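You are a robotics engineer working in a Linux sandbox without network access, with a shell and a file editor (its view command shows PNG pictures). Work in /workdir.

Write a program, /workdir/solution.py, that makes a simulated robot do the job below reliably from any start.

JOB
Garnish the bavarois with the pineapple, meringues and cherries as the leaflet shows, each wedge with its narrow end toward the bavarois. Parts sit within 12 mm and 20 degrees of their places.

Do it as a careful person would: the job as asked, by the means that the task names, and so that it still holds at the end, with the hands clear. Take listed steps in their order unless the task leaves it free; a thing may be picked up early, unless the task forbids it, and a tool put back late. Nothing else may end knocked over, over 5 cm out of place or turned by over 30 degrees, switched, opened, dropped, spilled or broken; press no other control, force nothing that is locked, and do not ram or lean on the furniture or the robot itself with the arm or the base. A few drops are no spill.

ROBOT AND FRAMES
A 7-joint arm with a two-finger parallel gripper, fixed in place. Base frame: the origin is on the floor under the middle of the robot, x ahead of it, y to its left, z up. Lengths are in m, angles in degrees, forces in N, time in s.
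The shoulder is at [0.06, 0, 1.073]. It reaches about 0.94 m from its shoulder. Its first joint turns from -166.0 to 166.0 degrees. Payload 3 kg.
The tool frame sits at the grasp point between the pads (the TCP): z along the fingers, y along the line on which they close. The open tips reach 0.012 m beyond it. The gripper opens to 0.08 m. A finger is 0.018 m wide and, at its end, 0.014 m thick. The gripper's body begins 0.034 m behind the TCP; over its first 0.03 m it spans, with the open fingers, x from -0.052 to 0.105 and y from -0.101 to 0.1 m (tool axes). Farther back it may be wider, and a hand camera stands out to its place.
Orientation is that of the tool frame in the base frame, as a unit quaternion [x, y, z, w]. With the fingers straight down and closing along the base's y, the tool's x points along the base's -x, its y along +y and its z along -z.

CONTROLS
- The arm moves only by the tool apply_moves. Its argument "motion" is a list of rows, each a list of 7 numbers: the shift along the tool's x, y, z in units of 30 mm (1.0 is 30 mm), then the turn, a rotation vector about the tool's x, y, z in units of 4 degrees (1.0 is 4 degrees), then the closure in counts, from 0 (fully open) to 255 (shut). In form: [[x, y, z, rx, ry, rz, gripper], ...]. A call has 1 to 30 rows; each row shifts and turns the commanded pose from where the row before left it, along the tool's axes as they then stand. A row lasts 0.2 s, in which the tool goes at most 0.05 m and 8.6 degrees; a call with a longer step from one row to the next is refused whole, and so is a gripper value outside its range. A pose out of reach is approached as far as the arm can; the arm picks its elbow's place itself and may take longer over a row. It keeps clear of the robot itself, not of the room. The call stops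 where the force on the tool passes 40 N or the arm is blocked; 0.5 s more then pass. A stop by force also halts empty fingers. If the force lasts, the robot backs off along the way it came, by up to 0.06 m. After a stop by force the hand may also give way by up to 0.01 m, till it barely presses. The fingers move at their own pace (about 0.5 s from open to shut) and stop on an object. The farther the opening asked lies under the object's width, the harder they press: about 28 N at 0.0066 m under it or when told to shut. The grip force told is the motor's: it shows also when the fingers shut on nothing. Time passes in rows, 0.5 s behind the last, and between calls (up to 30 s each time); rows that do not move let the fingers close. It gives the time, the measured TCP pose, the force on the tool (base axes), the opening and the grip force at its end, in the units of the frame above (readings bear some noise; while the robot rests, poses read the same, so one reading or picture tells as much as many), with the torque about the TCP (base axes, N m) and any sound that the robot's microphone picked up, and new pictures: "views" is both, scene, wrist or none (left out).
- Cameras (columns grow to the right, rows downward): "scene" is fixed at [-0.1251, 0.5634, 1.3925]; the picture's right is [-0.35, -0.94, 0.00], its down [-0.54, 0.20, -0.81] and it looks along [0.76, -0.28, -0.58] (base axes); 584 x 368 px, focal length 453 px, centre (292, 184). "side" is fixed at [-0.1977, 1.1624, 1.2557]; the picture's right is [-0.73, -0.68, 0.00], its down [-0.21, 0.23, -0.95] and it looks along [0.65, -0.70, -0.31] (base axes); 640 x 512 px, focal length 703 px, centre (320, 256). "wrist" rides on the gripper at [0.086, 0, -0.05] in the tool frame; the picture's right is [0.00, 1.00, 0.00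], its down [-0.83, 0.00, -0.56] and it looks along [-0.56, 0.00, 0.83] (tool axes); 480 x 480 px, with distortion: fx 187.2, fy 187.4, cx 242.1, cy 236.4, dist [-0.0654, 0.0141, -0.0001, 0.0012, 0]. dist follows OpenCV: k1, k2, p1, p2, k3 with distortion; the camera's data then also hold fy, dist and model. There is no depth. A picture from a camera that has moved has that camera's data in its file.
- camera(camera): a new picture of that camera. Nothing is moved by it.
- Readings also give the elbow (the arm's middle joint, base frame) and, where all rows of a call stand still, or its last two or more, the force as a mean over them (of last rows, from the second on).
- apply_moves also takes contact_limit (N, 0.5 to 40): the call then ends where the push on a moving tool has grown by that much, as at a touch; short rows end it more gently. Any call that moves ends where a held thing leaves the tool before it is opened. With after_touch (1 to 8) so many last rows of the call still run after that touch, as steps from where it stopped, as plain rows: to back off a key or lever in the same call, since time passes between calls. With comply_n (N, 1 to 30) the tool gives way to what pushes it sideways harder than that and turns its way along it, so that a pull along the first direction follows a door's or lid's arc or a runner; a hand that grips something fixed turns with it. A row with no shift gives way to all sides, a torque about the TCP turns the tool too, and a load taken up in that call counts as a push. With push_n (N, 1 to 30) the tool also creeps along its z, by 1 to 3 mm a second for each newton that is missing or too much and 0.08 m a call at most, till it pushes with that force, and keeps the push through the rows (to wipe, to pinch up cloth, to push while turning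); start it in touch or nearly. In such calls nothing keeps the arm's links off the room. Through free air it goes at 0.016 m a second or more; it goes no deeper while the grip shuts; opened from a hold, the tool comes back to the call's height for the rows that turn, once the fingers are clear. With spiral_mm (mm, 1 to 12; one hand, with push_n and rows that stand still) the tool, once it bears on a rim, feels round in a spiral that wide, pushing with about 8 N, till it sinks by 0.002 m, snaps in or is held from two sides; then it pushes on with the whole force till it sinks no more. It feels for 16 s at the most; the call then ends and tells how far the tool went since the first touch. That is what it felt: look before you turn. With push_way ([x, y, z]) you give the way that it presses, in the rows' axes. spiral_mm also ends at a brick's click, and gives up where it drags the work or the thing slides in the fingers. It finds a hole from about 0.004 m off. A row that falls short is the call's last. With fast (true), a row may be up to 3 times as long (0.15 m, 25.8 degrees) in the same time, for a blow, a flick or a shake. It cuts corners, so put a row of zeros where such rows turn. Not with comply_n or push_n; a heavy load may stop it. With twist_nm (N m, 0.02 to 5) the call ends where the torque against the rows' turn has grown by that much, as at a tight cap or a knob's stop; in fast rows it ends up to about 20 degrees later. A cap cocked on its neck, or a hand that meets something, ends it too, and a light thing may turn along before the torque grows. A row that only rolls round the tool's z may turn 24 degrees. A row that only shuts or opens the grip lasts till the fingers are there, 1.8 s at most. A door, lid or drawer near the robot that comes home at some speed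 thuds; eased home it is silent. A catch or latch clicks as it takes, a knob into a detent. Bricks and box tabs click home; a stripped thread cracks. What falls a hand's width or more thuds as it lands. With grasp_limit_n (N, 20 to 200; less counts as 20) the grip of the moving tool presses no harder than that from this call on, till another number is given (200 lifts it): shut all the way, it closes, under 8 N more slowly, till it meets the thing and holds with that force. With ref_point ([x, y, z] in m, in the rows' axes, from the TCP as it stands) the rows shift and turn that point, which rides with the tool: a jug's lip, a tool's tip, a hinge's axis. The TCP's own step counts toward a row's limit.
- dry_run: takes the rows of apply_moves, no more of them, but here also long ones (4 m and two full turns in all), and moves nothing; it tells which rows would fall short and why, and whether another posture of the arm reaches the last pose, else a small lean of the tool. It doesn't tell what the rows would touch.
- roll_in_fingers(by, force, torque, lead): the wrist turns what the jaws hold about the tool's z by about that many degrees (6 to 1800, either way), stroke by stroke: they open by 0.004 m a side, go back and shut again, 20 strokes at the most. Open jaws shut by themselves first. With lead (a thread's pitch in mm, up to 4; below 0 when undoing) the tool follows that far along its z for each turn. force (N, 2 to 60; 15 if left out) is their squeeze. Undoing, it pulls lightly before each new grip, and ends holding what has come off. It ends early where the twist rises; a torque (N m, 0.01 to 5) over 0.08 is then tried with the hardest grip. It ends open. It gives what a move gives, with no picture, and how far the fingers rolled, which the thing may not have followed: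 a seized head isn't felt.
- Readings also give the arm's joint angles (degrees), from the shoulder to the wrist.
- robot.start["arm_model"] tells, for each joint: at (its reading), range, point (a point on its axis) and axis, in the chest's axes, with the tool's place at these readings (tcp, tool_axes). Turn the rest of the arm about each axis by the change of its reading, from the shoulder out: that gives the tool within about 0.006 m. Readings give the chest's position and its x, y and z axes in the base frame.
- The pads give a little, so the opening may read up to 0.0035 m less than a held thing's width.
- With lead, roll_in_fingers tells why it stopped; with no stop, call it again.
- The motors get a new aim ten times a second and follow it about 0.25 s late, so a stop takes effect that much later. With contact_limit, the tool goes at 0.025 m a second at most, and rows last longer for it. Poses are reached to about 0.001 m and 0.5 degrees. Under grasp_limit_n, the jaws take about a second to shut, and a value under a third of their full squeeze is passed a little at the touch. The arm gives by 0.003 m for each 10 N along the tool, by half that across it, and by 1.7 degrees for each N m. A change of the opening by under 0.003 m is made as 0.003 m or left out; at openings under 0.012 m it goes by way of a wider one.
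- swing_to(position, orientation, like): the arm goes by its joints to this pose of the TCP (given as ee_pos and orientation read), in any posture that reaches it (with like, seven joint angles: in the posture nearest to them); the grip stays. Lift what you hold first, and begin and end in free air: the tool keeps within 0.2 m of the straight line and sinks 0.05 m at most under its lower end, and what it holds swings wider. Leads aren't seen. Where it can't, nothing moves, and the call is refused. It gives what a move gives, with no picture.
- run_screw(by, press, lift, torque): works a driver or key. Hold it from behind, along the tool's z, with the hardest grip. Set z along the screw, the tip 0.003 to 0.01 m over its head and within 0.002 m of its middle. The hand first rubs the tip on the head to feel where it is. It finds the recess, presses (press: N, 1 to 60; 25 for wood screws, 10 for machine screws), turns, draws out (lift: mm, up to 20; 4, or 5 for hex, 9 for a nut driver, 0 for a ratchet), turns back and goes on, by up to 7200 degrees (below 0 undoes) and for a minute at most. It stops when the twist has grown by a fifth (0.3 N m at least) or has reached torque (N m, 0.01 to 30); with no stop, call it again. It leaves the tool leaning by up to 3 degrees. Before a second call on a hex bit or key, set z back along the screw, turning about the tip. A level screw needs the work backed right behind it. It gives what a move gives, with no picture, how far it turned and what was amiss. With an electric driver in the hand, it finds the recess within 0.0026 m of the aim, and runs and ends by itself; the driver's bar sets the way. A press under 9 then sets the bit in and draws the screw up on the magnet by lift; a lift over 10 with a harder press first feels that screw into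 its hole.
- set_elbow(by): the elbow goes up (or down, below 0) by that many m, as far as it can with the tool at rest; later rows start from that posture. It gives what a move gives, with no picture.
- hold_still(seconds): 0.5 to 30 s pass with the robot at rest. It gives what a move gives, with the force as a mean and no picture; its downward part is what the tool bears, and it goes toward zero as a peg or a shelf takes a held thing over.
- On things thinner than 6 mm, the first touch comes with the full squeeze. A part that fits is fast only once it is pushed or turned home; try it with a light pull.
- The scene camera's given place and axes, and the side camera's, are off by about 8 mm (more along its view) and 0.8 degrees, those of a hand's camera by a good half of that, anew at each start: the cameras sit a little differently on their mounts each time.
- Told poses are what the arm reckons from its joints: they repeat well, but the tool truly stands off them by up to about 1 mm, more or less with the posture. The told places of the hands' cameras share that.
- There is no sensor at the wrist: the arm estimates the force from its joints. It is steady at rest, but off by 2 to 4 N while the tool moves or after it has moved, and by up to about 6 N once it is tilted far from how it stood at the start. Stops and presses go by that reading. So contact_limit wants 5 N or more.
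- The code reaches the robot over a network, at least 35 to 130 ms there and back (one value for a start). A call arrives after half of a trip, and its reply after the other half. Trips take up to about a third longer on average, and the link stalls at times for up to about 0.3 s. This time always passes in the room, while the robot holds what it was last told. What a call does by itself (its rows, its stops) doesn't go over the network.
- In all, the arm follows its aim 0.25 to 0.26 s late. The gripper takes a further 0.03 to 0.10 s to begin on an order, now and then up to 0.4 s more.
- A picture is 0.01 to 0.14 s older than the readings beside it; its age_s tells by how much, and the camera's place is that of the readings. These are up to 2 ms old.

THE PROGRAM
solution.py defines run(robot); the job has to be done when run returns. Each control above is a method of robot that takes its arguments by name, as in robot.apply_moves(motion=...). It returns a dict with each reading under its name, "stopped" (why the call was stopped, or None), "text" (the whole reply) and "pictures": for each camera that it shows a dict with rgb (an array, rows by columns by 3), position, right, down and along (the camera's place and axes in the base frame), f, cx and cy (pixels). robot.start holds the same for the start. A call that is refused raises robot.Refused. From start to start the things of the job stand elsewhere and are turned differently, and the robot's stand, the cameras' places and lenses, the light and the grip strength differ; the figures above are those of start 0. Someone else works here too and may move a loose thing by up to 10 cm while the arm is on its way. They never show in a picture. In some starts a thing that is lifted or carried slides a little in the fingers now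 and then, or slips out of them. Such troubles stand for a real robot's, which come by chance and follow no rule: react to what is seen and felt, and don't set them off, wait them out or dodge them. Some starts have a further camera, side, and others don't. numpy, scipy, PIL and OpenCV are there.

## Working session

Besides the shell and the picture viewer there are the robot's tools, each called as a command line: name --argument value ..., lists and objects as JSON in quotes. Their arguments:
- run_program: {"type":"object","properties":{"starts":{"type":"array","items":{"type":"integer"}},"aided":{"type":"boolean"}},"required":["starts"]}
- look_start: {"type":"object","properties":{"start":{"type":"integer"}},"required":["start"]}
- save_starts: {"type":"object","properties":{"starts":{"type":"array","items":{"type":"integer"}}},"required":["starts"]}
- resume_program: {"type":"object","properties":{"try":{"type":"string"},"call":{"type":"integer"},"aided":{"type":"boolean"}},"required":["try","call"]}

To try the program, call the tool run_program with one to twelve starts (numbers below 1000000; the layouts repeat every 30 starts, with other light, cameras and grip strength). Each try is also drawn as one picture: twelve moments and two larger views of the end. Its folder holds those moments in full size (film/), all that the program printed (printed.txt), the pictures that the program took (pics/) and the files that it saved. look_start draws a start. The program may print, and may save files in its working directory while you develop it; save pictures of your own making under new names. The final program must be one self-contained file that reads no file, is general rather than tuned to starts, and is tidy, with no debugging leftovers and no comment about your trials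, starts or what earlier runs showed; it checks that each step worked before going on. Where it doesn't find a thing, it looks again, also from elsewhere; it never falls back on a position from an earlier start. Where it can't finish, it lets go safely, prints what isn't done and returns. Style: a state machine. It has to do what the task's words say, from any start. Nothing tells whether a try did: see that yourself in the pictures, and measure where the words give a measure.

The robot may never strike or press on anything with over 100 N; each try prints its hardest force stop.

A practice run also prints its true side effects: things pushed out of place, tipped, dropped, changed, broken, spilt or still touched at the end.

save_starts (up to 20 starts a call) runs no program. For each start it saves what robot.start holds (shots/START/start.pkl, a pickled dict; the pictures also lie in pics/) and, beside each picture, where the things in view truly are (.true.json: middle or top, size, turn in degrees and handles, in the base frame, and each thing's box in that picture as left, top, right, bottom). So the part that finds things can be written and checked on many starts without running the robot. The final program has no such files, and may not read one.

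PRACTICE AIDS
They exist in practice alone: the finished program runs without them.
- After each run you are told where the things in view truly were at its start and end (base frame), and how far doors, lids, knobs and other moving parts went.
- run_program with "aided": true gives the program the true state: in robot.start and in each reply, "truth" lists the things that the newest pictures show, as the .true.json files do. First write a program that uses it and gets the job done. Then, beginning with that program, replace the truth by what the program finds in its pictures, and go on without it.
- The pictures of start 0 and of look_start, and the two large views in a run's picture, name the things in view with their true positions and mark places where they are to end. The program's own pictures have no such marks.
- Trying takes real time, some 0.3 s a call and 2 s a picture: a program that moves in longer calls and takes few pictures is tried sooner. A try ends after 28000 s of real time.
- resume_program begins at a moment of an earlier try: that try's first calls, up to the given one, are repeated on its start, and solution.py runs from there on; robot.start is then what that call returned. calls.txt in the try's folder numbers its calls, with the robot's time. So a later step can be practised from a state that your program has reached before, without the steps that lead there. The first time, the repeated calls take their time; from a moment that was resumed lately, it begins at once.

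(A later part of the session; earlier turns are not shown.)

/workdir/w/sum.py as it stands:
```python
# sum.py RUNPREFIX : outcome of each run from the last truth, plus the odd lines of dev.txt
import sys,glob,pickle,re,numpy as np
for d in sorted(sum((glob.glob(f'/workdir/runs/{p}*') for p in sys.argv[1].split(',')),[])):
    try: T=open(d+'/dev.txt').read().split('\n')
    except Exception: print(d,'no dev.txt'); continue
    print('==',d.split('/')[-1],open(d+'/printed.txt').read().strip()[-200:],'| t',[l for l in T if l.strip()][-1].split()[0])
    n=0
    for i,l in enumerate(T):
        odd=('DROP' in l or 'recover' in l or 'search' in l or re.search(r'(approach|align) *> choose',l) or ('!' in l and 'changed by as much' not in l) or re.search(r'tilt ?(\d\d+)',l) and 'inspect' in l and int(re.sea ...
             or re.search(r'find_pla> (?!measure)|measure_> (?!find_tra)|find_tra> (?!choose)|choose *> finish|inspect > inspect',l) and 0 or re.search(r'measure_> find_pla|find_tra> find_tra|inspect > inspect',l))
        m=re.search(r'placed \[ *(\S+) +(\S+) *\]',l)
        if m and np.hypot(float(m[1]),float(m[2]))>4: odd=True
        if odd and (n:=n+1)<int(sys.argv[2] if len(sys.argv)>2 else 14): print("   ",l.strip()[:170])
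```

run_program --starts '[1,2,3,5,6,8]' --aided true

```text
start 1: the program ran to its end; ended at 1316 s after 727 calls; force stops 0; side effects: none; picture: runs/032_start1/film.png
truly, at the start (base frame, m): pineapple ring middle [-0.001, 0.619, 0.751], turned -8.0 degrees; pineapple wedge middle [0.023, 0.465, 0.752], turned 12.0 degrees; meringue middle [0.627, 0.638, 0.757], turned 9.0 degrees; cocktail cherry middle [0.646, 0.521, 0.753], turned 9.0 degrees; pineapple wedge middle [-0.067, 0.477, 0.752], turned 92.0 degrees; meringue middle [0.538, 0.624, 0.757], turned 9.0 degrees; cocktail cherry middle [0.557, 0.506, 0.753], turned 9.0 degrees; pineapple wedge middle [0.033, 0.536, 0.752], turned -163.0 degrees; meringue middle [0.637, 0.577, 0.757], turned 9.0 degrees; cocktail cherry middle [0.655, 0.468, 0.753], turned 9.0 degrees; pineapple wedge middle [-0.057, 0.549, 0.752], turned -68.0 degrees; meringue middle [0.548, 0.562, 0.757], turned 9.0 degrees; cocktail cherry middle [0.566, 0.454, 0.753], turned 9.0 degrees; bavarois middle [0.315, 0.568, 0.779], turned 0.0 degrees; baking tray middle [-0.012, 0.545, 0.746], turned -8.0 degrees
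truly, at the end (base frame, m): pineapple ring middle [0.315, 0.567, 0.825], turned 16.0 degrees; pineapple wedge middle [0.0, 0.582, 0.757], turned 179.0 degrees; meringue middle [0.384, 0.498, 0.761], turned 100.0 degrees; cocktail cherry middle [0.344, 0.598, 0.822], turned -139.0 degrees; pineapple wedge middle [0.027, 0.525, 0.768], turned 127.0 degrees; meringue middle [0.248, 0.636, 0.761], turned -164.0 degrees; cocktail cherry middle [0.285, 0.538, 0.822], turned -14.0 degrees; pineapple wedge middle [0.032, 0.533, 0.752], turned -164.0 degrees; meringue middle [0.247, 0.5, 0.761], turned 11.0 degrees; cocktail cherry middle [0.345, 0.538, 0.822], turned 63.0 degrees; pineapple wedge middle [0.218, 0.568, 0.756], turned 178.0 degrees; meringue middle [0.384, 0.637, 0.761], turned -53.0 degrees; cocktail cherry middle [0.401, 0.571, 0.757], turned 152.0 degrees; bavarois middle [0.315, 0.568, 0.779], turned 0.0 degrees; baking tray middle [0.596, 0.547, 0.746], turned 9.0 degrees; baking tray middle [-0.012, 0.545, 0.746], turned -8.0 degrees
Not done; still to be placed: 3 of 4 (wedge), 1 of 4 (cherry).

start 2: the program ran to its end; ended at 592 s after 349 calls; force stops 0; side effects: none; picture: runs/032_start2/film.png
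truly, at the start (base frame, m): pineapple ring middle [0.338, 0.486, 0.751], turned -66.0 degrees; pineapple wedge middle [0.218, 0.384, 0.752], turned -46.0 degrees; meringue middle [0.803, 0.035, 0.757], turned -46.0 degrees; cocktail cherry middle [0.718, -0.048, 0.753], turned -46.0 degrees; pineapple wedge middle [0.182, 0.467, 0.752], turned 34.0 degrees; meringue middle [0.741, 0.1, 0.757], turned -46.0 degrees; cocktail cherry middle [0.655, 0.017, 0.753], turned -46.0 degrees; pineapple wedge middle [0.284, 0.413, 0.752], turned 139.0 degrees; meringue middle [0.759, -0.008, 0.757], turned -46.0 degrees; cocktail cherry middle [0.679, -0.084, 0.753], turned -46.0 degrees; pineapple wedge middle [0.248, 0.496, 0.752], turned -126.0 degrees; meringue middle [0.696, 0.057, 0.757], turned -46.0 degrees; cocktail cherry middle [0.617, -0.02, 0.753], turned -46.0 degrees
truly, at the end (base frame, m): pineapple ring middle [0.52, 0.215, 0.825], turned -132.0 degrees; pineapple wedge middle [0.45, 0.284, 0.756], turned 136.0 degrees; meringue middle [0.423, 0.215, 0.761], turned 73.0 degrees; cocktail cherry middle [0.561, 0.215, 0.822], turned -77.0 degrees; pineapple wedge middle [0.45, 0.144, 0.756], turned -131.0 degrees; meringue middle [0.521, 0.122, 0.757], turned 139.0 degrees; cocktail cherry middle [0.519, 0.257, 0.822], turned -74.0 degrees; pineapple wedge middle [0.588, 0.283, 0.756], turned 44.0 degrees; meringue middle [0.617, 0.214, 0.761], turned -92.0 degrees; cocktail cherry middle [0.519, 0.173, 0.822], turned 13.0 degrees; pineapple wedge middle [0.588, 0.147, 0.756], turned -49.0 degrees; meringue middle [0.519, 0.312, 0.761], turned 36.0 degrees; cocktail cherry middle [0.477, 0.215, 0.822], turned -114.0 degrees; bavarois middle [0.518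, 0.214, 0.779], turned -45.0 degrees; leaflet middle [0.616, 0.546, 0.873], turned -55.0 degrees; baking tray middle [0.269, 0.456, 0.746], turned -66.0 degrees
The bavarois is garnished.

start 3: the program ran to its end; ended at 817 s after 471 calls; force stops 0; side effects: none; picture: runs/032_start3/film.png
truly, at the start (base frame, m): pineapple ring middle [0.112, 0.56, 0.751], turned -4.0 degrees; pineapple wedge middle [0.147, 0.407, 0.752], turned 16.0 degrees; meringue middle [0.69, 0.549, 0.757], turned 15.0 degrees; cocktail cherry middle [0.722, 0.434, 0.753], turned 15.0 degrees; pineapple wedge middle [0.057, 0.413, 0.752], turned 96.0 degrees; meringue middle [0.603, 0.525, 0.757], turned 15.0 degrees; cocktail cherry middle [0.635, 0.41, 0.753], turned 15.0 degrees; pineapple wedge middle [0.151, 0.479, 0.752], turned -159.0 degrees; meringue middle [0.707, 0.489, 0.757], turned 15.0 degrees; cocktail cherry middle [0.736, 0.383, 0.753], turned 15.0 degrees; pineapple wedge middle [0.062, 0.485, 0.752], turned -64.0 degrees; meringue middle [0.62, 0.465, 0.757], turned 15.0 degrees; cocktail cherry middle [0.649, 0.359, 0.753], turned 15.0 degrees; bavarois middle [0.365, 0.468, 0.779], turned 0.0 degrees; baking tray middle [0.669, 0.455, 0.746], turned 15.0 degrees; baking tray middle [0.107, 0.485, 0.746], turned -4.0 degrees
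truly, at the end (base frame, m): pineapple ring middle [0.366, 0.469, 0.825], turned -28.0 degrees; pineapple wedge middle [0.266, 0.466, 0.756], turned 178.0 degrees; meringue middle [0.298, 0.402, 0.757], turned 122.0 degrees; cocktail cherry middle [0.335, 0.438, 0.822], turned -123.0 degrees; pineapple wedge middle [0.365, 0.566, 0.756], turned 90.0 degrees; meringue middle [0.428, 0.396, 0.758], turned -89.0 degrees; cocktail cherry middle [0.334, 0.498, 0.822], turned -148.0 degrees; pineapple wedge middle [0.461, 0.467, 0.756], turned 1.0 degrees; meringue middle [0.296, 0.536, 0.761], turned -46.0 degrees; cocktail cherry middle [0.394, 0.438, 0.822], turned 101.0 degrees; pineapple wedge middle [0.365, 0.369, 0.756], turned -92.0 degrees; meringue middle [0.432, 0.537, 0.761], turned -74.0 degrees; cocktail cherry middle [0.395, 0.498, 0.822], turned -39.0 degrees; bavarois middle [0.365, 0.468, 0.779], turned 0.0 degrees; baking tray middle [0.107, 0.485, 0.746], turned -4.0 degrees; baking tray middle [0.665, 0.459, 0.746], turned 15.0 degrees
The bavarois is garnished.

start 5: the program ran to its end; ended at 652 s after 382 calls; force stops 0; side effects: none; picture: runs/032_start5/film.png
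truly, at the start (base frame, m): pineapple ring middle [0.034, 0.576, 0.751], turned 6.0 degrees; pineapple wedge middle [0.096, 0.432, 0.752], turned 26.0 degrees; meringue middle [0.611, 0.621, 0.757], turned 2.0 degrees; cocktail cherry middle [0.615, 0.502, 0.753], turned 2.0 degrees; pineapple wedge middle [0.006, 0.422, 0.752], turned 106.0 degrees; meringue middle [0.521, 0.617, 0.757], turned 2.0 degrees; cocktail cherry middle [0.525, 0.499, 0.753], turned 2.0 degrees; pineapple wedge middle [0.088, 0.503, 0.752], turned -149.0 degrees; meringue middle [0.613, 0.559, 0.757], turned 2.0 degrees; cocktail cherry middle [0.617, 0.449, 0.753], turned 2.0 degrees; pineapple wedge middle [-0.002, 0.493, 0.752], turned -54.0 degrees; meringue middle [0.523, 0.555, 0.757], turned 2.0 degrees; cocktail cherry middle [0.527, 0.446, 0.753], turned 2.0 degrees; bavarois middle [0.315, 0.518, 0.779], turned 0.0 degrees; baking tray middle [0.043, 0.501, 0.746], turned 6.0 degrees
truly, at the end (base frame, m): pineapple ring middle [0.315, 0.515, 0.825], turned -94.0 degrees; pineapple wedge middle [0.218, 0.519, 0.756], turned 180.0 degrees; meringue middle [0.246, 0.45, 0.761], turned 96.0 degrees; cocktail cherry middle [0.345, 0.547, 0.822], turned -15.0 degrees; pineapple wedge middle [0.413, 0.519, 0.756], turned 0.0 degrees; meringue middle [0.387, 0.447, 0.761], turned 26.0 degrees; cocktail cherry middle [0.346, 0.489, 0.822], turned 67.0 degrees; pineapple wedge middle [0.315, 0.617, 0.756], turned 90.0 degrees; meringue middle [0.384, 0.588, 0.761], turned -170.0 degrees; cocktail cherry middle [0.285, 0.489, 0.822], turned -31.0 degrees; pineapple wedge middle [0.315, 0.422, 0.756], turned -89.0 degrees; meringue middle [0.246, 0.587, 0.761], turned 1.0 degrees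; cocktail cherry middle [0.286, 0.548, 0.822], turned 120.0 degrees; bavarois middle [0.315, 0.518, 0.779], turned 0.0 degrees; baking tray middle [0.043, 0.501, 0.746], turned 6.0 degrees; leaflet middle [0.178, 0.842, 0.873], turned -18.0 degrees
truly, parts that move: white pizza box right back ear turns from 90 (shut) to 0 (open) degrees: 0 at the start, 0 to 0 on the way, 0 at the end; white pizza box right side turns from 90 (shut) to 0 (open) degrees: 0 at the start, 0 to 0 on the way, 0 at the end; white pizza box right front ear turns from 90 (shut) to 0 (open) degrees: -0 at the start, -0 to -0 on the way, -0 at the end
The bavarois is garnished.

start 6: the program ran to its end; ended at 1008 s after 557 calls; force stops 0; side effects: none; picture: runs/032_start6/film.png
truly, at the start (base frame, m): pineapple ring middle [0.681, 0.058, 0.751], turned -82.0 degrees; pineapple wedge middle [0.539, -0.006, 0.752], turned -62.0 degrees; meringue middle [0.684, -0.577, 0.757], turned -89.0 degrees; cocktail cherry middle [0.565, -0.58, 0.753], turned -89.0 degrees; pineapple wedge middle [0.527, 0.083, 0.752], turned 18.0 degrees; meringue middle [0.682, -0.487, 0.757], turned -89.0 degrees; cocktail cherry middle [0.563, -0.49, 0.753], turned -89.0 degrees; pineapple wedge middle [0.61, 0.003, 0.752], turned 123.0 degrees; meringue middle [0.622, -0.579, 0.757], turned -89.0 degrees; cocktail cherry middle [0.512, -0.581, 0.753], turned -89.0 degrees; pineapple wedge middle [0.598, 0.092, 0.752], turned -142.0 degrees; meringue middle [0.62, -0.489, 0.757], turned -89.0 degrees; cocktail cherry middle [0.51, -0.491, 0.753], turned -89.0 degrees; bavarois middle [0.618, -0.265, 0.779], turned -90.0 degrees
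truly, at the end (base frame, m): pineapple ring middle [0.617, -0.266, 0.825], turned -69.0 degrees; pineapple wedge middle [0.617, -0.362, 0.756], turned -92.0 degrees; meringue middle [0.547, -0.334, 0.761], turned 2.0 degrees; cocktail cherry middle [0.6, -0.348, 0.758], turned 11.0 degrees; pineapple wedge middle [0.714, -0.267, 0.756], turned -2.0 degrees; meringue middle [0.687, -0.335, 0.761], turned 79.0 degrees; cocktail cherry middle [0.648, -0.236, 0.822], turned -21.0 degrees; pineapple wedge middle [0.617, -0.169, 0.756], turned 88.0 degrees; meringue middle [0.687, -0.198, 0.761], turned -174.0 degrees; cocktail cherry middle [0.587, -0.235, 0.822], turned -120.0 degrees; pineapple wedge middle [0.521, -0.265, 0.756], turned -180.0 degrees; meringue middle [0.553, -0.206, 0.761], turned -73.0 degrees; cocktail cherry middle [0.647, -0.295, 0.822], turned -120.0 degrees; bavarois middle [0.618, -0.265, 0.779], turned -90.0 degrees; baking tray middle [0.601, -0.538, 0.746], turned -91.0 degrees; leaflet middle [0.942, -0.098, 0.873], turned -71.0 degrees
truly, parts that move: white pizza box right back ear turns from 90 (shut) to 0 (open) degrees: 0 at the start, 0 to 0 on the way, 0 at the end
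Not done; still to be placed: 1 of 4 (meringue), 1 of 4 (cherry).

start 8: the program ran to its end; ended at 952 s after 385 calls; force stops 0; side effects: none; picture: runs/032_start8/film.png
truly, at the start (base frame, m): pineapple ring middle [0.367, 0.45, 0.751], turned -47.0 degrees; pineapple wedge middle [0.289, 0.315, 0.752], turned -27.0 degrees; meringue middle [0.822, 0.025, 0.757], turned -46.0 degrees; cocktail cherry middle [0.737, -0.058, 0.753], turned -46.0 degrees; pineapple wedge middle [0.227, 0.38, 0.752], turned 53.0 degrees; meringue middle [0.759, 0.089, 0.757], turned -46.0 degrees; cocktail cherry middle [0.674, 0.006, 0.753], turned -46.0 degrees; pineapple wedge middle [0.341, 0.364, 0.752], turned 158.0 degrees; meringue middle [0.778, -0.018, 0.757], turned -46.0 degrees; cocktail cherry middle [0.699, -0.095, 0.753], turned -46.0 degrees; pineapple wedge middle [0.28, 0.43, 0.752], turned -107.0 degrees; meringue middle [0.714, 0.046, 0.757], turned -46.0 degrees; cocktail cherry middle [0.636, -0.031, 0.753], turned -46.0 degrees; bavarois middle [0.554, 0.179, 0.779], turned -45.0 degrees; baking tray middle [0.73, -0.002, 0.746], turned -46.0 degrees
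truly, at the end (base frame, m): pineapple ring middle [0.534, 0.277, 0.765], turned -59.0 degrees; pineapple wedge middle [0.289, 0.315, 0.752], turned -27.0 degrees; meringue middle [0.822, 0.025, 0.757], turned -46.0 degrees; cocktail cherry middle [0.596, 0.179, 0.822], turned -22.0 degrees; pineapple wedge middle [0.51, 0.266, 0.756], turned -26.0 degrees; meringue middle [0.456, 0.179, 0.761], turned 91.0 degrees; cocktail cherry middle [0.554, 0.22, 0.822], turned 37.0 degrees; pineapple wedge middle [0.341, 0.364, 0.752], turned 158.0 degrees; meringue middle [0.553, 0.079, 0.761], turned 145.0 degrees; cocktail cherry middle [0.511, 0.178, 0.823], turned 149.0 degrees; pineapple wedge middle [0.28, 0.43, 0.752], turned -107.0 degrees; meringue middle [0.654, 0.178, 0.761], turned 180.0 degrees; cocktail cherry middle [0.554, 0.137, 0.822], turned -37.0 degrees; bavarois middle [0.554, 0.179, 0.779], turned -45.0 degrees; leaflet middle [0.676, 0.444, 0.873], turned -49.0 degrees; baking tray middle [0.73, -0.002, 0.746], turned -46.0 degrees
Not done; still to be placed: 4 of 4 (wedge), 1 of 4 (meringue), 1 of 1 (ring).
```

```bash
cd /workdir && python3 w/sum.py 032 24 | grep -v "choose  > search" | cut -c1-175
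```

```text
== 032_start1 Not done; still to be placed: 3 of 4 (wedge), 1 of 4 (cherry). | t 1316
    DROP at [0.0735, 0.5458, 0.8095] None set()
    ! carry 60.6 [0.0735, 0.5458, 0.8095] [-0.4, -0.7, -0.1] 0.0213 0.1 []
    61   30 carry   > recover  open 21.3/0.1 rel [-34.2  44.7  31.9] tilt 0
    66   31 recover > choose    n 2414
    167   35 search  > choose    n 2414
    DROP at [0.1429, 0.5321, 0.8493] None {(' wedge', 0.119, 0.529, 0.753, 90)}
    ! carry 184.9 [0.1429, 0.5321, 0.8493] [0.0, -0.6, -0.4] 0.0213 0.2 []
    185   97 carry   > recover  open 21.3/0.2 rel [-10.1   0.4  98.8] tilt 90
    191   98 recover > choose    n 1414
    320  102 search  > choose    n 3414
    327  176 approach> choose   err [ 1.4 -0.9] y8 n 2414
    474  194 search  > choose    n 3414
    481  256 approach> choose   err [ 9.7 -2.1] y-34 n 1414
    DROP at [0.3971, 0.6337, 0.8304] None {(' wedge', 0.119, 0.529, 0.753, 90)}
    ! carry 511.6 [0.3971, 0.6337, 0.8304] [1.7, -1.4, 0.7] 0.0273 0.0 []
    512  275 carry   > recover  open 27.3/0.0 rel [-4.6 -5.8 70.6] tilt 0
    520  276 recover > choose    n 1414
    DROP at [-0.0005, 0.6199, 0.8347] None {(' wedge', 0.119, 0.529, 0.753, 90)}
    ! carry 698.2 [-0.0005, 0.6199, 0.8347] [0.4, -1.0, 0.8] 0.0468 0.1 []
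    698  387 carry   > recover  open 46.8/0.1 rel [ 1.2 -0.2 83.7] tilt 0
== 032_start2 The bavarois is garnished. | t 592
    DROP at [0.3097, 0.4012, 0.7886] None set()
    ! carry 60.4 [0.3097, 0.4012, 0.7886] [0.3, -0.6, 0.9] 0.0214 0.1 []
    60   29 carry   > recover  open 21.4/0.1 rel [-38.1   7.8  25.1] tilt 0
    67   30 recover > choose    n 4414
    80   37 align   > choose   err [ 34.9 -47.3] y-6 n 3414
    82   40 search  > choose    n 4414
    DROP at [0.5388, 0.3414, 0.8103] None set()
    ! carry 108.4 [0.5388, 0.3414, 0.8103] [0.7, 0.5, -1.0] 0.0214 0.1 []
    108   51 carry   > recover  open 21.4/0.1 rel [-32.9  23.7  55.7] tilt 0
    115   52 recover > choose    n 4414
    DROP at [0.6729, 0.1719, 0.7901] None {('ringue', 0.676, 0.162, 0.749, 131)}
    ! carry 276.7 [0.6729, 0.1719, 0.7901] [1.0, -0.9, 0.9] 0.0274 0.2 []
    277  144 carry   > recover  open 27.4/0.2 rel [-13.7 -10.4  38.7] tilt 131
    283  145 recover > choose    n 4414
    400  221 inspect > choose   placed [1.6 5.5] tilt131 n 4414
    DROP at [0.4992, 0.2741, 0.8591] None {('ringue', 0.521, 0.122, 0.757, 131)}
    ! carry 417.4 [0.4992, 0.2741, 0.8591] [1.2, 0.9, 0.3] 0.0472 0.0 ['heard: thud']
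    417  231 carry   > recover  open 47.2/0.0 rel [-20.8  54.8  98.3] tilt 14
    424  232 recover > choose    n 4414
    DROP at [0.5931, 0.1057, 0.8778] None {('ringue', 0.521, 0.122, 0.757, 131)}
    ! carry 466.0 [0.5931, 0.1057, 0.8778] [1.9, 0.4, -0.7] 0.0158 0.1 ['heard: thud']
    466  258 carry   > recover  open 15.8/0.1 rel [  6.3 -29.2 128.9] tilt 0
== 032_start3 The bavarois is garnished. | t 817
    DROP at [0.0557, 0.4136, 0.8493] None set()
    ! carry 60.1 [0.0557, 0.4136, 0.8493] [0.0, -0.3, 0.7] 0.0207 0.1 []
    60   31 carry   > recover  open 20.7/0.1 rel [-31.5  -1.   92.1] tilt 0
    67   32 recover > choose    n 4414
    DROP at [0.1782, 0.4782, 0.7896] None set()
    ! carry 84.4 [0.1782, 0.4782, 0.7896] [0.3, 0.9, -1.0] 0.0213 0.0 []
    84   46 carry   > recover  open 21.3/0.0 rel [-36.4  -7.5  26.8] tilt 0
    90   47 recover > choose    n 4414
    DROP at [0.5036, 0.5456, 0.8507] None set()
    ! carry 231.9 [0.5036, 0.5456, 0.8507] [-0.2, 1.3, 1.5] 0.0263 0.1 []
    232  133 carry   > recover  open 26.3/0.1 rel [ 11.8 -37.9 104.4] tilt 0
    238  134 recover > choose    n 4414
    342  196 grasp   > recover  open 26.6/0.2 rel [ 1.8 -1.   4.9] tilt 0
    351  210 recover > choose    n 4414
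    381  228 inspect > choose   placed [  0.9 137.7] n 4314
    389  232 search  > choose    n 4414
    398  238 align   > choose   err [7.1 4.5] tilt131 n 4314
    402  241 search  > choose    n 4414
    444  263 inspect > choose   placed [-4.7 -1.6] tilt119 n 4414
    450  265 approach> choose   err [ 7.7 -0. ] tilt131 n 4314
== 032_start5 The bavarois is garnished. | t 652
    DROP at [0.1976, 0.5079, 0.8286] None {(' wedge', 0.193, 0.502, 0.761, 24)}
    ! carry 86.9 [0.1976, 0.5079, 0.8286] [0.6, 1.9, -0.1] 0.021 0.0 []
    87   43 carry   > recover  open 21.0/0.0 rel [-25.3   6.9  62.8] tilt 24
    93   44 recover > choose    n 4414
    102   50 align   > choose   err [-0.4 -0.9] y-5 tilt24 n 4414
    DROP at [0.1994, 0.51, 0.792] None {(' wedge', 0.195, 0.505, 0.76, 21)}
    ! carry 113.8 [0.1994, 0.51, 0.792] [0.6, 1.8, -0.9] 0.021 0.1 []
    114   61 carry   > recover  open 21.0/0.1 rel [-14.9   6.5  28.4] tilt 21
    120   62 recover > choose    n 4414
    129   68 align   > choose   err [-0.9 -0.6] y6 tilt21 n 4414
    136   71 approach> choose   err [-0.9 -0.6] y6 tilt21 n 4414
    145   73 approach> choose   err [-3.4 -1.4] y-4 tilt21 n 4414
    155   75 approach> choose   err [-1.2 -0.8] y13 tilt21 n 4414
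    164   77 approach> choose   err [-0.8 -0. ] y-6 tilt21 n 4414
    173   79 approach> choose   err [-1.2 -0.9] y13 tilt21 n 4414
    183   83 align   > choose   err [-0.4 -0.4] y-2 tilt21 n 4414
    237  115 approach> choose   err [2.4 1.8] y104 n 4414
    DROP at [0.5379, 0.5722, 0.8121] None set()
    ! carry 391.0 [0.5379, 0.5722, 0.8121] [-0.8, 3.1, 1.1] 0.0266 0.0 []
    391  212 carry   > recover  open 26.6/0.0 rel [ 15.4 -13.   53.7] tilt 0
    399  213 recover > choose    n 4414
    DROP at [0.1626, 0.5682, 0.859] None set()
    ! carry 501.6 [0.1626, 0.5682, 0.859] [-1.2, -0.3, 0.5] 0.0465 0.2 []
== 032_start6 Not done; still to be placed: 1 of 4 (meringue), 1 of 4 (cherry). | t 1008
    DROP at [0.553, 0.0442, 0.8093] None set()
    ! carry 59.9 [0.553, 0.0442, 0.8093] [-1.0, 0.2, 2.0] 0.0209 0.0 []
    60   31 carry   > recover  open 20.9/0.0 rel [-17.2  45.2  54.7] tilt 0
    66   32 recover > choose    n 4414
    DROP at [0.6386, -0.2641, 0.8493] None set()
    ! carry 87.6 [0.6386, -0.2641, 0.8493] [0.6, 0.3, 2.4] 0.0214 0.2 []
    88   44 carry   > recover  open 21.4/0.2 rel [ 5.8 23.  26.8] tilt 0
    94   45 recover > choose    n 4414
    241  132 approach> choose   err [64.6  5. ] n 4414
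    247  134 approach> choose   err [  3.5 -12.5] n 4414
    DROP at [0.5477, -0.1953, 0.8189] None set()
    ! carry 277.8 [0.5477, -0.1953, 0.8189] [-2.6, 2.5, 2.6] 0.0271 0.1 []
    278  153 carry   > recover  open 27.1/0.1 rel [-4.   3.9 58.9] tilt 0
    284  154 recover > choose    n 4314
    290  158 approach> choose   err [ 0.2 -1.1] y103 n 4314
    395  160 search  > choose    n 4314
    549  231 search  > choose    n 4314
    601  318 search  > choose    n 4414
    608  323 approach> choose   err [274.3  92.3] n 4314
== 032_start8 Not done; still to be placed: 4 of 4 (wedge), 1 of 4 (meringue), 1 of 1 (ring). | t 952
    DROP at [0.5522, 0.2172, 0.8501] None set()
    ! carry 63.0 [0.5522, 0.2172, 0.8501] [1.0, 1.0, -1.7] 0.0213 0.0 []
    63   31 carry   > recover  open 21.3/0.0 rel [ 18.7  30.2 106.5] tilt 0
    69   32 recover > choose    n 4414
    219   36 search  > choose    n 4414
    234   85 approach> choose   err [44.9 44.3] n 4414
    DROP at [0.7051, 0.0362, 0.7901] None set()
    ! carry 256.1 [0.7051, 0.0362, 0.7901] [2.1, 1.1, -1.0] 0.0274 0.1 []
    256   98 carry   > recover  open 27.4/0.1 rel [-39.8 -52.6  20.7] tilt 0
    262   99 recover > choose    n 4414
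    617  173 search  > choose    n 4414
    DROP at [0.5434, 0.2086, 0.8595] None {('e ring', 0.534, 0.277, 0.765, 27)}
    ! carry 651.0 [0.5434, 0.2086, 0.8595] [2.7, 1.3, -0.2] 0.0467 0.0 []
    651  232 carry   > recover  open 46.7/0.0 rel [-42.5  55.3  94. ] tilt 27
    657  233 recover > choose    n 4404
    665  237 approach> choose   err [-5.5  0.3] n 4404
    763  239 search  > choose    n 4404
    DROP at [0.6119, 0.1522, 0.8577] None {('e ring', 0.534, 0.277, 0.765, 27)}
    ! carry 789.6 [0.6119, 0.1522, 0.8577] [1.5, -1.6, 1.6] 0.016 0.2 []
    790  295 carry   > recover  open 16.0/0.2 rel [  9.2 -52.5 100.8] tilt 0
```

```bash
cd /workdir && wc -l src/*.py && cat src/a_head.py src/b_plan.py
```

```text
  168 src/a_head.py
  297 src/b_plan.py
  470 src/c_view.py
  414 src/d_job.py
  119 src/dev_aided.py
   92 src/dev_probe.py
   50 src/dev_probe2.py
   51 src/dev_probe3.py
   40 src/dev_probe4.py
   36 src/dev_probe5.py
   56 src/dev_wrap.py
 1793 total
"""Garnish the pineapple bavarois as its leaflet shows.

The leaflet's steps: four wedges on the plate between the hollows, narrow end
inward; four meringues on the plate in line with the hollows; the ring on the
middle of the top; a cherry in each hollow.

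Lengths are in m and angles in degrees, in the base frame unless noted.
"""

from collections import Counter
from dataclasses import dataclass, field, replace
from enum import Enum, auto
from itertools import product

import cv2
import numpy as np
from scipy.ndimage import uniform_filter1d
from scipy.optimize import least_squares, linear_sum_assignment
from scipy.spatial.transform import Rotation

# --------------------------------------------------------------------------
# The things of the job
# --------------------------------------------------------------------------

TABLE_Z = 0.740
TRAY_Z, TRAY_RIM_Z = 0.744, 0.752
TRAY_HALF = np.array([0.100, 0.125])
PLATE_Z, PLATE_RIM_Z = 0.748, 0.755
PLATE_WELL_RADIUS, PLATE_RADIUS = 0.114, 0.132
TOP_Z, TOP_RADIUS, FOOT_RADIUS = 0.818, 0.061, 0.081
GARNISH_RADIUS = 0.098          # wedges and meringues, from the plate's middle
HOLLOW_RADIUS = 0.042           # hollows, from the plate's middle
HOLLOW_DEPTH = 0.002
LEAFLET_WIDTH, LEAFLET_LENGTH, LEAFLET_LEAN = 0.420, 0.297, 28.0
STAND_RADIUS = 0.28

PLACE_SLACK, TURN_SLACK = 0.007, 12.0       # well inside the 12 mm and 20 degrees allowed

UP = np.array([0.0, 0.0, 1.0])


def unit(angle):
    """The level unit vector(s) that point toward the given angle(s)."""
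    a = np.radians(angle)
    return np.stack([np.cos(a), np.sin(a), np.zeros_like(a)], axis=-1)


def bearing(vector):
    return np.degrees(np.arctan2(vector[..., 1], vector[..., 0]))


def wrap(angle, low=-180.0):
    return (angle - low) % 360.0 + low


def level_distance(a, b):
    return np.hypot(a[..., 0] - b[..., 0], a[..., 1] - b[..., 1])


def first(pair):
    return pair[0]


def at_height(point, z):
    return np.array([point[0], point[1], z])


def revolved(profile):
    """Points on a body of revolution, from (radius, height) pairs."""
    circle = unit(np.arange(0.0, 360.0, 10.0))
    return np.vstack([r * circle + z * UP for r, z in profile])


@dataclass(frozen=True, eq=False)
class Kind:
    """A kind of garnish. Its frame has the origin in the middle of its foot."""
    name: str
    count: int
    height: float
    radius: float       # of an upright cylinder that holds it
    width: float        # between the pads
    squeeze_to: float   # the opening that holds it gently; None for a brittle part, which is felt for
    tip_gaps: tuple     # heights of the fingertips over its foot at which it holds well
    hull: np.ndarray    # points whose convex hull is its shape


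WEDGE = Kind("wedge", 4, 0.016, 0.017, 0.025, 0.021, (0.002, 0.005, 0.0095), np.array(   # x: toward the wide end
    [(x, side * y, z) for x, y in ((-0.011, 0.0067), (0.011, 0.0122))
     for side in (-1, 1) for z in (0.0, 0.016)]))
MERINGUE = Kind("meringue", 4, 0.027, 0.014, 0.028, None, (0.003, 0.0045), revolved(
    [(0.0095, 0.0), (0.014, 0.005), (0.013, 0.011), (0.008, 0.018), (0.0005, 0.0265)]))
RING = Kind("ring", 1, 0.015, 0.027, 0.052, 0.0467, (0.004,), revolved(
    [(0.024, 0.0), (0.0265, 0.003), (0.0265, 0.011), (0.024, 0.014)]))
CHERRY = Kind("cherry", 4, 0.018, 0.010, 0.020, 0.0157, (0.005,), revolved(
    [(0.0096 * np.cos(a), 0.009 + 0.0094 * np.sin(a)) for a in np.radians(np.arange(-70, 71, 20))]))
STEPS = (WEDGE, MERINGUE, RING, CHERRY)


@dataclass(eq=False)
class Part:
    """A garnish, or a place for one."""
    kind: Kind
    pos: np.ndarray
    yaw: float = 0.0

    def matches(self, other, slack=PLACE_SLACK, turn_slack=TURN_SLACK):
        return (other.kind is self.kind and np.linalg.norm(other.pos - self.pos) < slack
                and (self.kind is not WEDGE or abs(wrap(other.yaw - self.yaw)) < turn_slack))


def on_table(part):
    return part.pos[2] < (TABLE_Z + TRAY_Z) / 2


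@dataclass(eq=False)
class Site:
    """Where a larger thing stands, and how it is turned."""
    pos: np.ndarray
    yaw: float = 0.0

    def local(self, points):
        offset = points - self.pos
        return offset @ unit(self.yaw), offset @ unit(self.yaw + 90.0)


@dataclass
class World:
    plate: Site = None      # yaw: toward one of the hollows
    leaflet: Site = None    # the middle of its lower edge; yaw: along that edge, to the right
    trays: list = field(default_factory=list)
    parts: list = field(default_factory=list)
    traces: list = field(default_factory=list)      # where parts were when they went missing
    balks: list = field(default_factory=list)       # tool poses at which a grasp came to nothing

    def places(self, kind):
        """Where the leaflet shows the parts of this kind."""
        middle = at_height(self.plate.pos, 0.0)
        if kind is RING:
            return [Part(kind, middle + TOP_Z * UP)]
        radius, z, turn = {WEDGE: (GARNISH_RADIUS, PLATE_Z, 45.0),
                           MERINGUE: (GARNISH_RADIUS, PLATE_Z, 0.0),
                           CHERRY: (HOLLOW_RADIUS, TOP_Z - HOLLOW_DEPTH, 0.0)}[kind]
        angles = self.plate.yaw + turn + 90.0 * np.arange(4)
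        return [Part(kind, middle + radius * unit(a) + z * UP, a) for a in angles]

    def open_places(self, kind):
        return [place for place in self.places(kind) if not any(map(place.matches, self.parts))]

    def loose_parts(self, kind):
        return [part for part in self.parts if part.kind is kind and not any(map(part.matches, self.places(kind)))]

    def missing(self, kind):
        return kind.count - sum(part.kind is kind for part in self.parts)

    def tray_margin(self, point):
        """How far this point lies inside a tray's edge."""
        return max(((TRAY_HALF - np.abs(tray.local(point))).min() for tray in self.trays), default=-np.inf)

    def top_under(self, point):
        """The height of the bavarois at this point."""
        return TOP_Z - HOLLOW_DEPTH * any(level_distance(point, hollow.pos) < 0.01 for hollow in self.places(CHERRY))

    def floor_under(self, point):
        """The height of the plate, tray or table at this point."""
        radius = level_distance(point, self.plate.pos)
        if radius < PLATE_RADIUS:
            return np.interp(radius, [PLATE_WELL_RADIUS - 0.005, PLATE_RADIUS], [PLATE_Z, PLATE_RIM_Z])
        return TRAY_Z if self.tray_margin(point) > 0 else TABLE_Z
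# --------------------------------------------------------------------------
# The arm and the hand: reach and clearance
# --------------------------------------------------------------------------

SHOULDER = np.array([0.06, 0.0, 1.073])
UPPER_ARM, FOREARM, FOREARM_SKEW = 0.3266, 0.3928, 12.1
WRIST_OFFSET, HAND_LENGTH = 0.088, 0.207
MAX_OPENING = 0.08
TIP_LENGTH, TIP_HALF_WIDTH = 0.012, 0.009
JAW_PLAY = 0.007        # between each open pad and the part
HOVER = 0.055           # height of the look over a grasp
CAMERA = np.array([0.086, 0.0, -0.05])


@dataclass(frozen=True, eq=False)
class Pose:
    """A tool pose whose fingers close along a level line.

    heading: where the camera's side of the hand faces.
    lean: how far the fingers point toward that side, which lifts the camera.
    """
    pos: np.ndarray
    heading: float
    lean: float = 0.0

    @property
    def axes(self):
        ahead, lean = unit(self.heading), np.radians(self.lean)
        x = np.cos(lean) * ahead + np.sin(lean) * UP
        z = np.sin(lean) * ahead - np.cos(lean) * UP
        return np.column_stack([x, unit(self.heading - 90.0), z])

    @property
    def turn(self):
        """The heading counted from the way back to the shoulder, as the last joint winds."""
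        return wrap(self.heading - bearing(SHOULDER - self.pos), -135.0)

    def raised(self, by):
        return replace(self, pos=self.pos + by * UP)

    def at(self, z):
        return replace(self, pos=at_height(self.pos, z))


def facing_back(pos, turn=0.0, lean=0.0):
    return Pose(pos, bearing(SHOULDER - pos) + turn, lean)


def interpolate(a, b, step, turn_step):
    """Poses from a (left out) to b, on an arc round the shoulder."""
    def polar(pose):
        offset = pose.pos - SHOULDER
        return np.array([np.hypot(*offset[:2]), bearing(offset), pose.pos[2], pose.turn, pose.lean])

    start, change = polar(a), polar(b) - polar(a)
    arc = np.radians(change[1]) * max(start[0], start[0] + change[0])
    length = np.linalg.norm([change[0], arc, change[2]])
    angle = np.hypot(change[1] + change[3], change[4])
    count = int(np.ceil(max(length / step, angle / turn_step, 1.0)))
    poses = []
    for share in np.arange(1, count + 1) / count:
        radius, azimuth, z, turn, lean = start + share * change
        poses.append(Pose(at_height(SHOULDER + radius * unit(azimuth), z), azimuth + 180.0 + turn, lean))
    return poses


def penalty(margin, scale):
    """A cost that fades as the margin grows and is infinite where there is none."""
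    return np.exp(-margin / scale) if margin >= 0 else np.inf


def posture_cost(pose):
    """How near the pose comes to the arm's limits, with the elbow up."""
    x, y, z = pose.axes.T
    flange = pose.pos - HAND_LENGTH * z - SHOULDER
    back = (flange @ z) * z - flange
    back /= np.linalg.norm(back)
    wrist = flange + WRIST_OFFSET * back
    span = np.linalg.norm(wrist)
    stretch = UPPER_ARM + FOREARM - 0.002 - span
    if stretch < 0 or span < 0.21:
        return np.inf
    at_wrist = np.arccos((FOREARM ** 2 + span ** 2 - UPPER_ARM ** 2) / (2 * FOREARM * span))
    bend = np.degrees(np.arctan2(-wrist @ back, wrist @ z) - at_wrist) - FOREARM_SKEW
    roll = wrap(np.degrees(np.arctan2(y @ back, x @ back)), -135.0)
    return (penalty(stretch, 0.008) + penalty(bend + 25.0, 8.0)
            + penalty(min(roll + 112.0, 204.0 - roll), 8.0))


def box_points(xs, ys, zs):
    return np.stack(np.meshgrid(xs, ys, zs), axis=-1).reshape(-1, 3)


def finger_points(opening):
    """Points on both fingers, in tool axes."""
    finger = np.vstack([
        box_points([-TIP_HALF_WIDTH, 0.0, TIP_HALF_WIDTH], opening / 2 + np.linspace(0, thick, 3), [z])
        for z, thick in ((TIP_LENGTH, 0.014), (0.003, 0.015), (-0.008, 0.019), (-0.02, 0.024), (-0.032, 0.027))])
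    return np.vstack([finger, finger * [1, -1, 1]])


BODY_POINTS = np.vstack(       # the gripper's body, the block on its back, the camera and the wrist
    [box_points([-half, 0.0, half], np.linspace(-0.102, 0.102, 15), [z])
     for half, z in ((0.021, -0.034), (0.025, -0.05), (0.028, -0.07), (0.032, -0.1))]
    + [box_points([-0.053, -0.038], np.linspace(-0.03, 0.03, 5), [-0.045, -0.065, -0.09])]
    + [box_points([x], [-0.015, 0.0, 0.015], [z])
       for x, z in ((0.075, -0.056), (0.096, -0.042), (0.111, -0.064), (0.05, -0.085))]
    + [revolved([(0.05, -0.11), (0.085, -0.14), (0.06, -0.2), (0.06, -0.27)])[::3]])


def cylinder_distance(points, middle, radius, top):
    out, above = level_distance(points, middle) - radius, points[:, 2] - top
    return np.hypot(np.maximum(out, 0), np.maximum(above, 0)) + np.minimum(np.maximum(out, above), 0)


def bavarois_distance(points, plate):
    share = np.clip((points[:, 2] - PLATE_Z) / (TOP_Z - PLATE_Z), 0.0, 1.0)
    return cylinder_distance(points, plate.pos, FOOT_RADIUS + share * (TOP_RADIUS - FOOT_RADIUS), TOP_Z)


def leaflet_distance(points, leaflet):
    along, behind = leaflet.local(points)
    height, lean = points[:, 2] - TABLE_Z, np.radians(LEAFLET_LEAN)
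    gaps = np.stack([height * np.sin(lean) - behind * np.cos(lean),
                     np.abs(along) - LEAFLET_WIDTH / 2,
                     height - LEAFLET_LENGTH * np.cos(lean)])
    return np.linalg.norm(np.maximum(gaps, 0), axis=0) + np.minimum(gaps.max(axis=0), 0)


def rim_distance(points, tray):
    x, y = tray.local(points)
    edge = np.maximum(np.abs(x) - TRAY_HALF[0], np.abs(y) - TRAY_HALF[1])
    return np.maximum(np.abs(edge + 0.003) - 0.004, points[:, 2] - TRAY_RIM_Z)


def plate_rim_distance(points, plate):
    radius = level_distance(points, plate.pos)
    surface = np.interp(radius, [PLATE_WELL_RADIUS - 0.01, PLATE_WELL_RADIUS, PLATE_RADIUS - 0.004],
                        [PLATE_Z - 0.005, PLATE_Z, PLATE_RIM_Z])
    return np.maximum(points[:, 2] - surface, radius - PLATE_RADIUS)


def clearance_cost(world, pose, opening, handled=None):
    """How near the hand comes to anything but the part that it handles."""
    fingers = pose.pos + finger_points(opening) @ pose.axes.T
    body = pose.pos + BODY_POINTS @ pose.axes.T
    hand = np.vstack([fingers, body])
    cost = penalty(bavarois_distance(body, world.plate).min() - 0.004, 0.004)
    cost += penalty(body[:, 2].min() - TRAY_Z - 0.006, 0.005)
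    cost += penalty(plate_rim_distance(body, world.plate).min() - 0.004, 0.004)
    cost += 0.3 * penalty(plate_rim_distance(fingers, world.plate).min(), 0.002)
    if fingers[:, 2].min() < TOP_Z:
        cost += penalty(bavarois_distance(fingers, world.plate).min() - 0.002, 0.003)
    if world.leaflet:
        cost += penalty(leaflet_distance(hand, world.leaflet).min() - 0.004, 0.01)
    for tray in world.trays:
        cost += penalty(rim_distance(hand, tray).min() - 0.001, 0.002)
    for part in world.parts:
        if part is not handled and level_distance(part.pos, pose.pos) < 0.16:
            top = part.pos[2] + part.kind.height
            cost += penalty(cylinder_distance(hand, part.pos, part.kind.radius, top).min() - 0.001, 0.003)
    return cost


# --------------------------------------------------------------------------
# Choosing grasps and routes
# --------------------------------------------------------------------------

LEANS = (-25.0, -20.0, -15.0, 0.0, 7.0, 12.0, 15.0, 20.0, 25.0, 30.0, 35.0, 40.0, 45.0, 50.0)


def open_width(kind):
    return min(kind.width + 2 * JAW_PLAY, MAX_OPENING)


def grasp_pose(part, heading, lean, tip_gap):
    """The pose with the pads on the part's middle and the tips just off its support."""
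    a = np.radians(lean)
    height = TIP_LENGTH * np.cos(a) + TIP_HALF_WIDTH * abs(np.sin(a)) + tip_gap
    return Pose(part.pos + height * UP - 0.004 * np.sin(a) * unit(heading), heading, lean)


def grasp_cost(world, pose, kind, handled):
    cost = posture_cost(pose)
    if np.isfinite(cost):
        cost += clearance_cost(world, pose, open_width(kind), handled)
        cost += 0.004 * abs(pose.lean) + 0.0003 * abs(pose.turn - 20.0)
        cost += sum(0.5 for balk in world.balks
                    if level_distance(balk.pos, pose.pos) < 0.012 and abs(wrap(balk.heading - pose.heading)) < 40.0)
    return cost


def grasp_options(world, site, handled):
    """The best pose at a part or a place, as (cost, pose), for each way to hold the part.

    A way to hold is the lean, the height of the tips and, for a wedge, the side that the camera faces.
    """
    options = {}
    if site.kind is WEDGE:
        headings = {end: [site.yaw + end] for end in (0.0, 90.0, 180.0, 270.0)}
    else:
        headings = {0.0: bearing(site.pos - SHOULDER) + np.arange(0.0, 360.0, 7.5)}
    for lean, tip_gap, end in product(LEANS, site.kind.tip_gaps, headings):
        poses = [grasp_pose(site, heading, lean, tip_gap) for heading in headings[end]]
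        cost, pose = min(((grasp_cost(world, p, site.kind, handled), p) for p in poses), key=lambda o: o[0])
        if np.isfinite(cost):
            options[lean, tip_gap, end] = cost + 6000.0 * tip_gap ** 2, pose
    return options


@dataclass(eq=False)
class Transfer:
    part: Part
    place: Part
    pick: Pose
    put: Pose
    cost: float


def best_transfer(part, place, picks, puts):
    transfers = [Transfer(part, place, picks[way][1], puts[way][1], picks[way][0] + puts[way][0])
                 for way in picks if way in puts]
    return min(transfers, key=lambda t: t.cost, default=None)


def relay_transfer(world, part, place, picks, puts):
    """A move to a free spot on a tray, from which the part can be taken the way its place needs."""
    spots = [tray.pos + x * unit(tray.yaw) + y * unit(tray.yaw + 90.0) for tray in world.trays
             for x, y in product(np.linspace(-0.045, 0.045, 3), np.linspace(-0.07, 0.07, 5))]
    spots = [spot for spot in spots if all(other is part or level_distance(other.pos, spot) > other.kind.radius + 0.025
                                           for other in world.parts)]
    relays = []
    for spot in sorted(spots, key=lambda spot: level_distance(spot, part.pos))[:8]:
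        for turn in (0.0, 90.0, 180.0, 270.0) if part.kind is WEDGE else (0.0,):
            stop = Part(part.kind, spot, part.yaw + turn)
            options = grasp_options(world, stop, part)
            there, onward = best_transfer(part, stop, picks, options), best_transfer(stop, place, options, puts)
            if there and onward:
                relays.append(replace(there, cost=there.cost + onward.cost))
    return min(relays, key=lambda t: t.cost, default=None)


def plan_transfer(world, kind):
    """The next move of a loose part of this kind toward an open place, or None."""
    parts, places = world.loose_parts(kind), world.open_places(kind)
    astray = next(((part, place) for part, place in product(parts, places)
                   if np.linalg.norm(part.pos - place.pos) < 0.045), None)
    if astray:
        parts, places = [astray[0]], [astray[1]]
    if not parts:
        return None
    picks = [grasp_options(world, part, part) for part in parts]
    puts = [grasp_options(world, place, astray and astray[0]) for place in places]
    transfers = [[best_transfer(part, place, pick, put) for place, put in zip(places, puts)]
                 for part, pick in zip(parts, picks)]
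    costs = np.array([[t.cost if t else 50.0 if pick else 100.0 for t in row] for row, pick in zip(transfers, picks)])
    order = costs + [[2.0 * on_table(part)] for part in parts]
    i, j = min(zip(*linear_sum_assignment(order)), key=lambda pair: order[pair])
    if costs[i, j] > 2.0:
        relay = relay_transfer(world, parts[i], places[j], picks[i], puts[j])
        if relay and relay.cost + 0.3 < costs[i, j]:
            return relay
    return transfers[i][j]


def vantage(world, current, target, height):
    """A pose with the camera so high over the target, or as near to that as the arm gets."""
    outward = unit(bearing(target - SHOULDER))
    options = []
    for turn, lean, short in product(np.arange(-60.0, 181.0, 30.0), (5.0, 15.0, 25.0), (0.0, 0.04, 0.1, 0.2, 0.35)):
        pose = facing_back(target - short * outward + height * UP, turn, lean)
        pose = replace(pose, pos=pose.pos - pose.axes @ CAMERA)
        cost = posture_cost(pose) + clearance_cost(world, pose, MAX_OPENING)
        options.append((cost + 15.0 * short + 0.02 * abs(lean - 15.0) + 0.001 * abs(pose.turn - current.turn), pose))
    cost, pose = min(options, key=lambda option: option[0])
    return pose if np.isfinite(cost) else None


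def route(world, start, goal, opening):
    """Up, across and down: the cheapest such way from start to goal, drawn in where it would be out of reach."""
    lowest = max(start.pos[2], goal.pos[2])
    best, best_cost = None, np.inf
    for rise, inward in sorted(product(np.arange(0.0, 0.25, 0.02), (0.0, 0.06, 0.14)), key=sum):
        detour = 2.0 * (rise + inward)
        if detour > best_cost:
            break
        way = [start.at(lowest + rise), goal.at(lowest + rise)]
        if inward:
            across = interpolate(*way, 0.01, 2.0)
            way[1:1] = [replace(pose, pos=pose.pos - inward * unit(bearing(pose.pos - SHOULDER)))
                        for pose in (across[len(across) // 4], across[3 * len(across) // 4])]
        cost = detour + max(min(clearance_cost(world, pose.raised(-0.008), opening), 1000.0)
                            + 0.1 * min(posture_cost(pose), 100.0)
                            for a, b in zip(way, way[1:]) for pose in interpolate(a, b, 0.015, 6.0))
        if cost < best_cost:
            best, best_cost = way + [goal], cost
    return best
```

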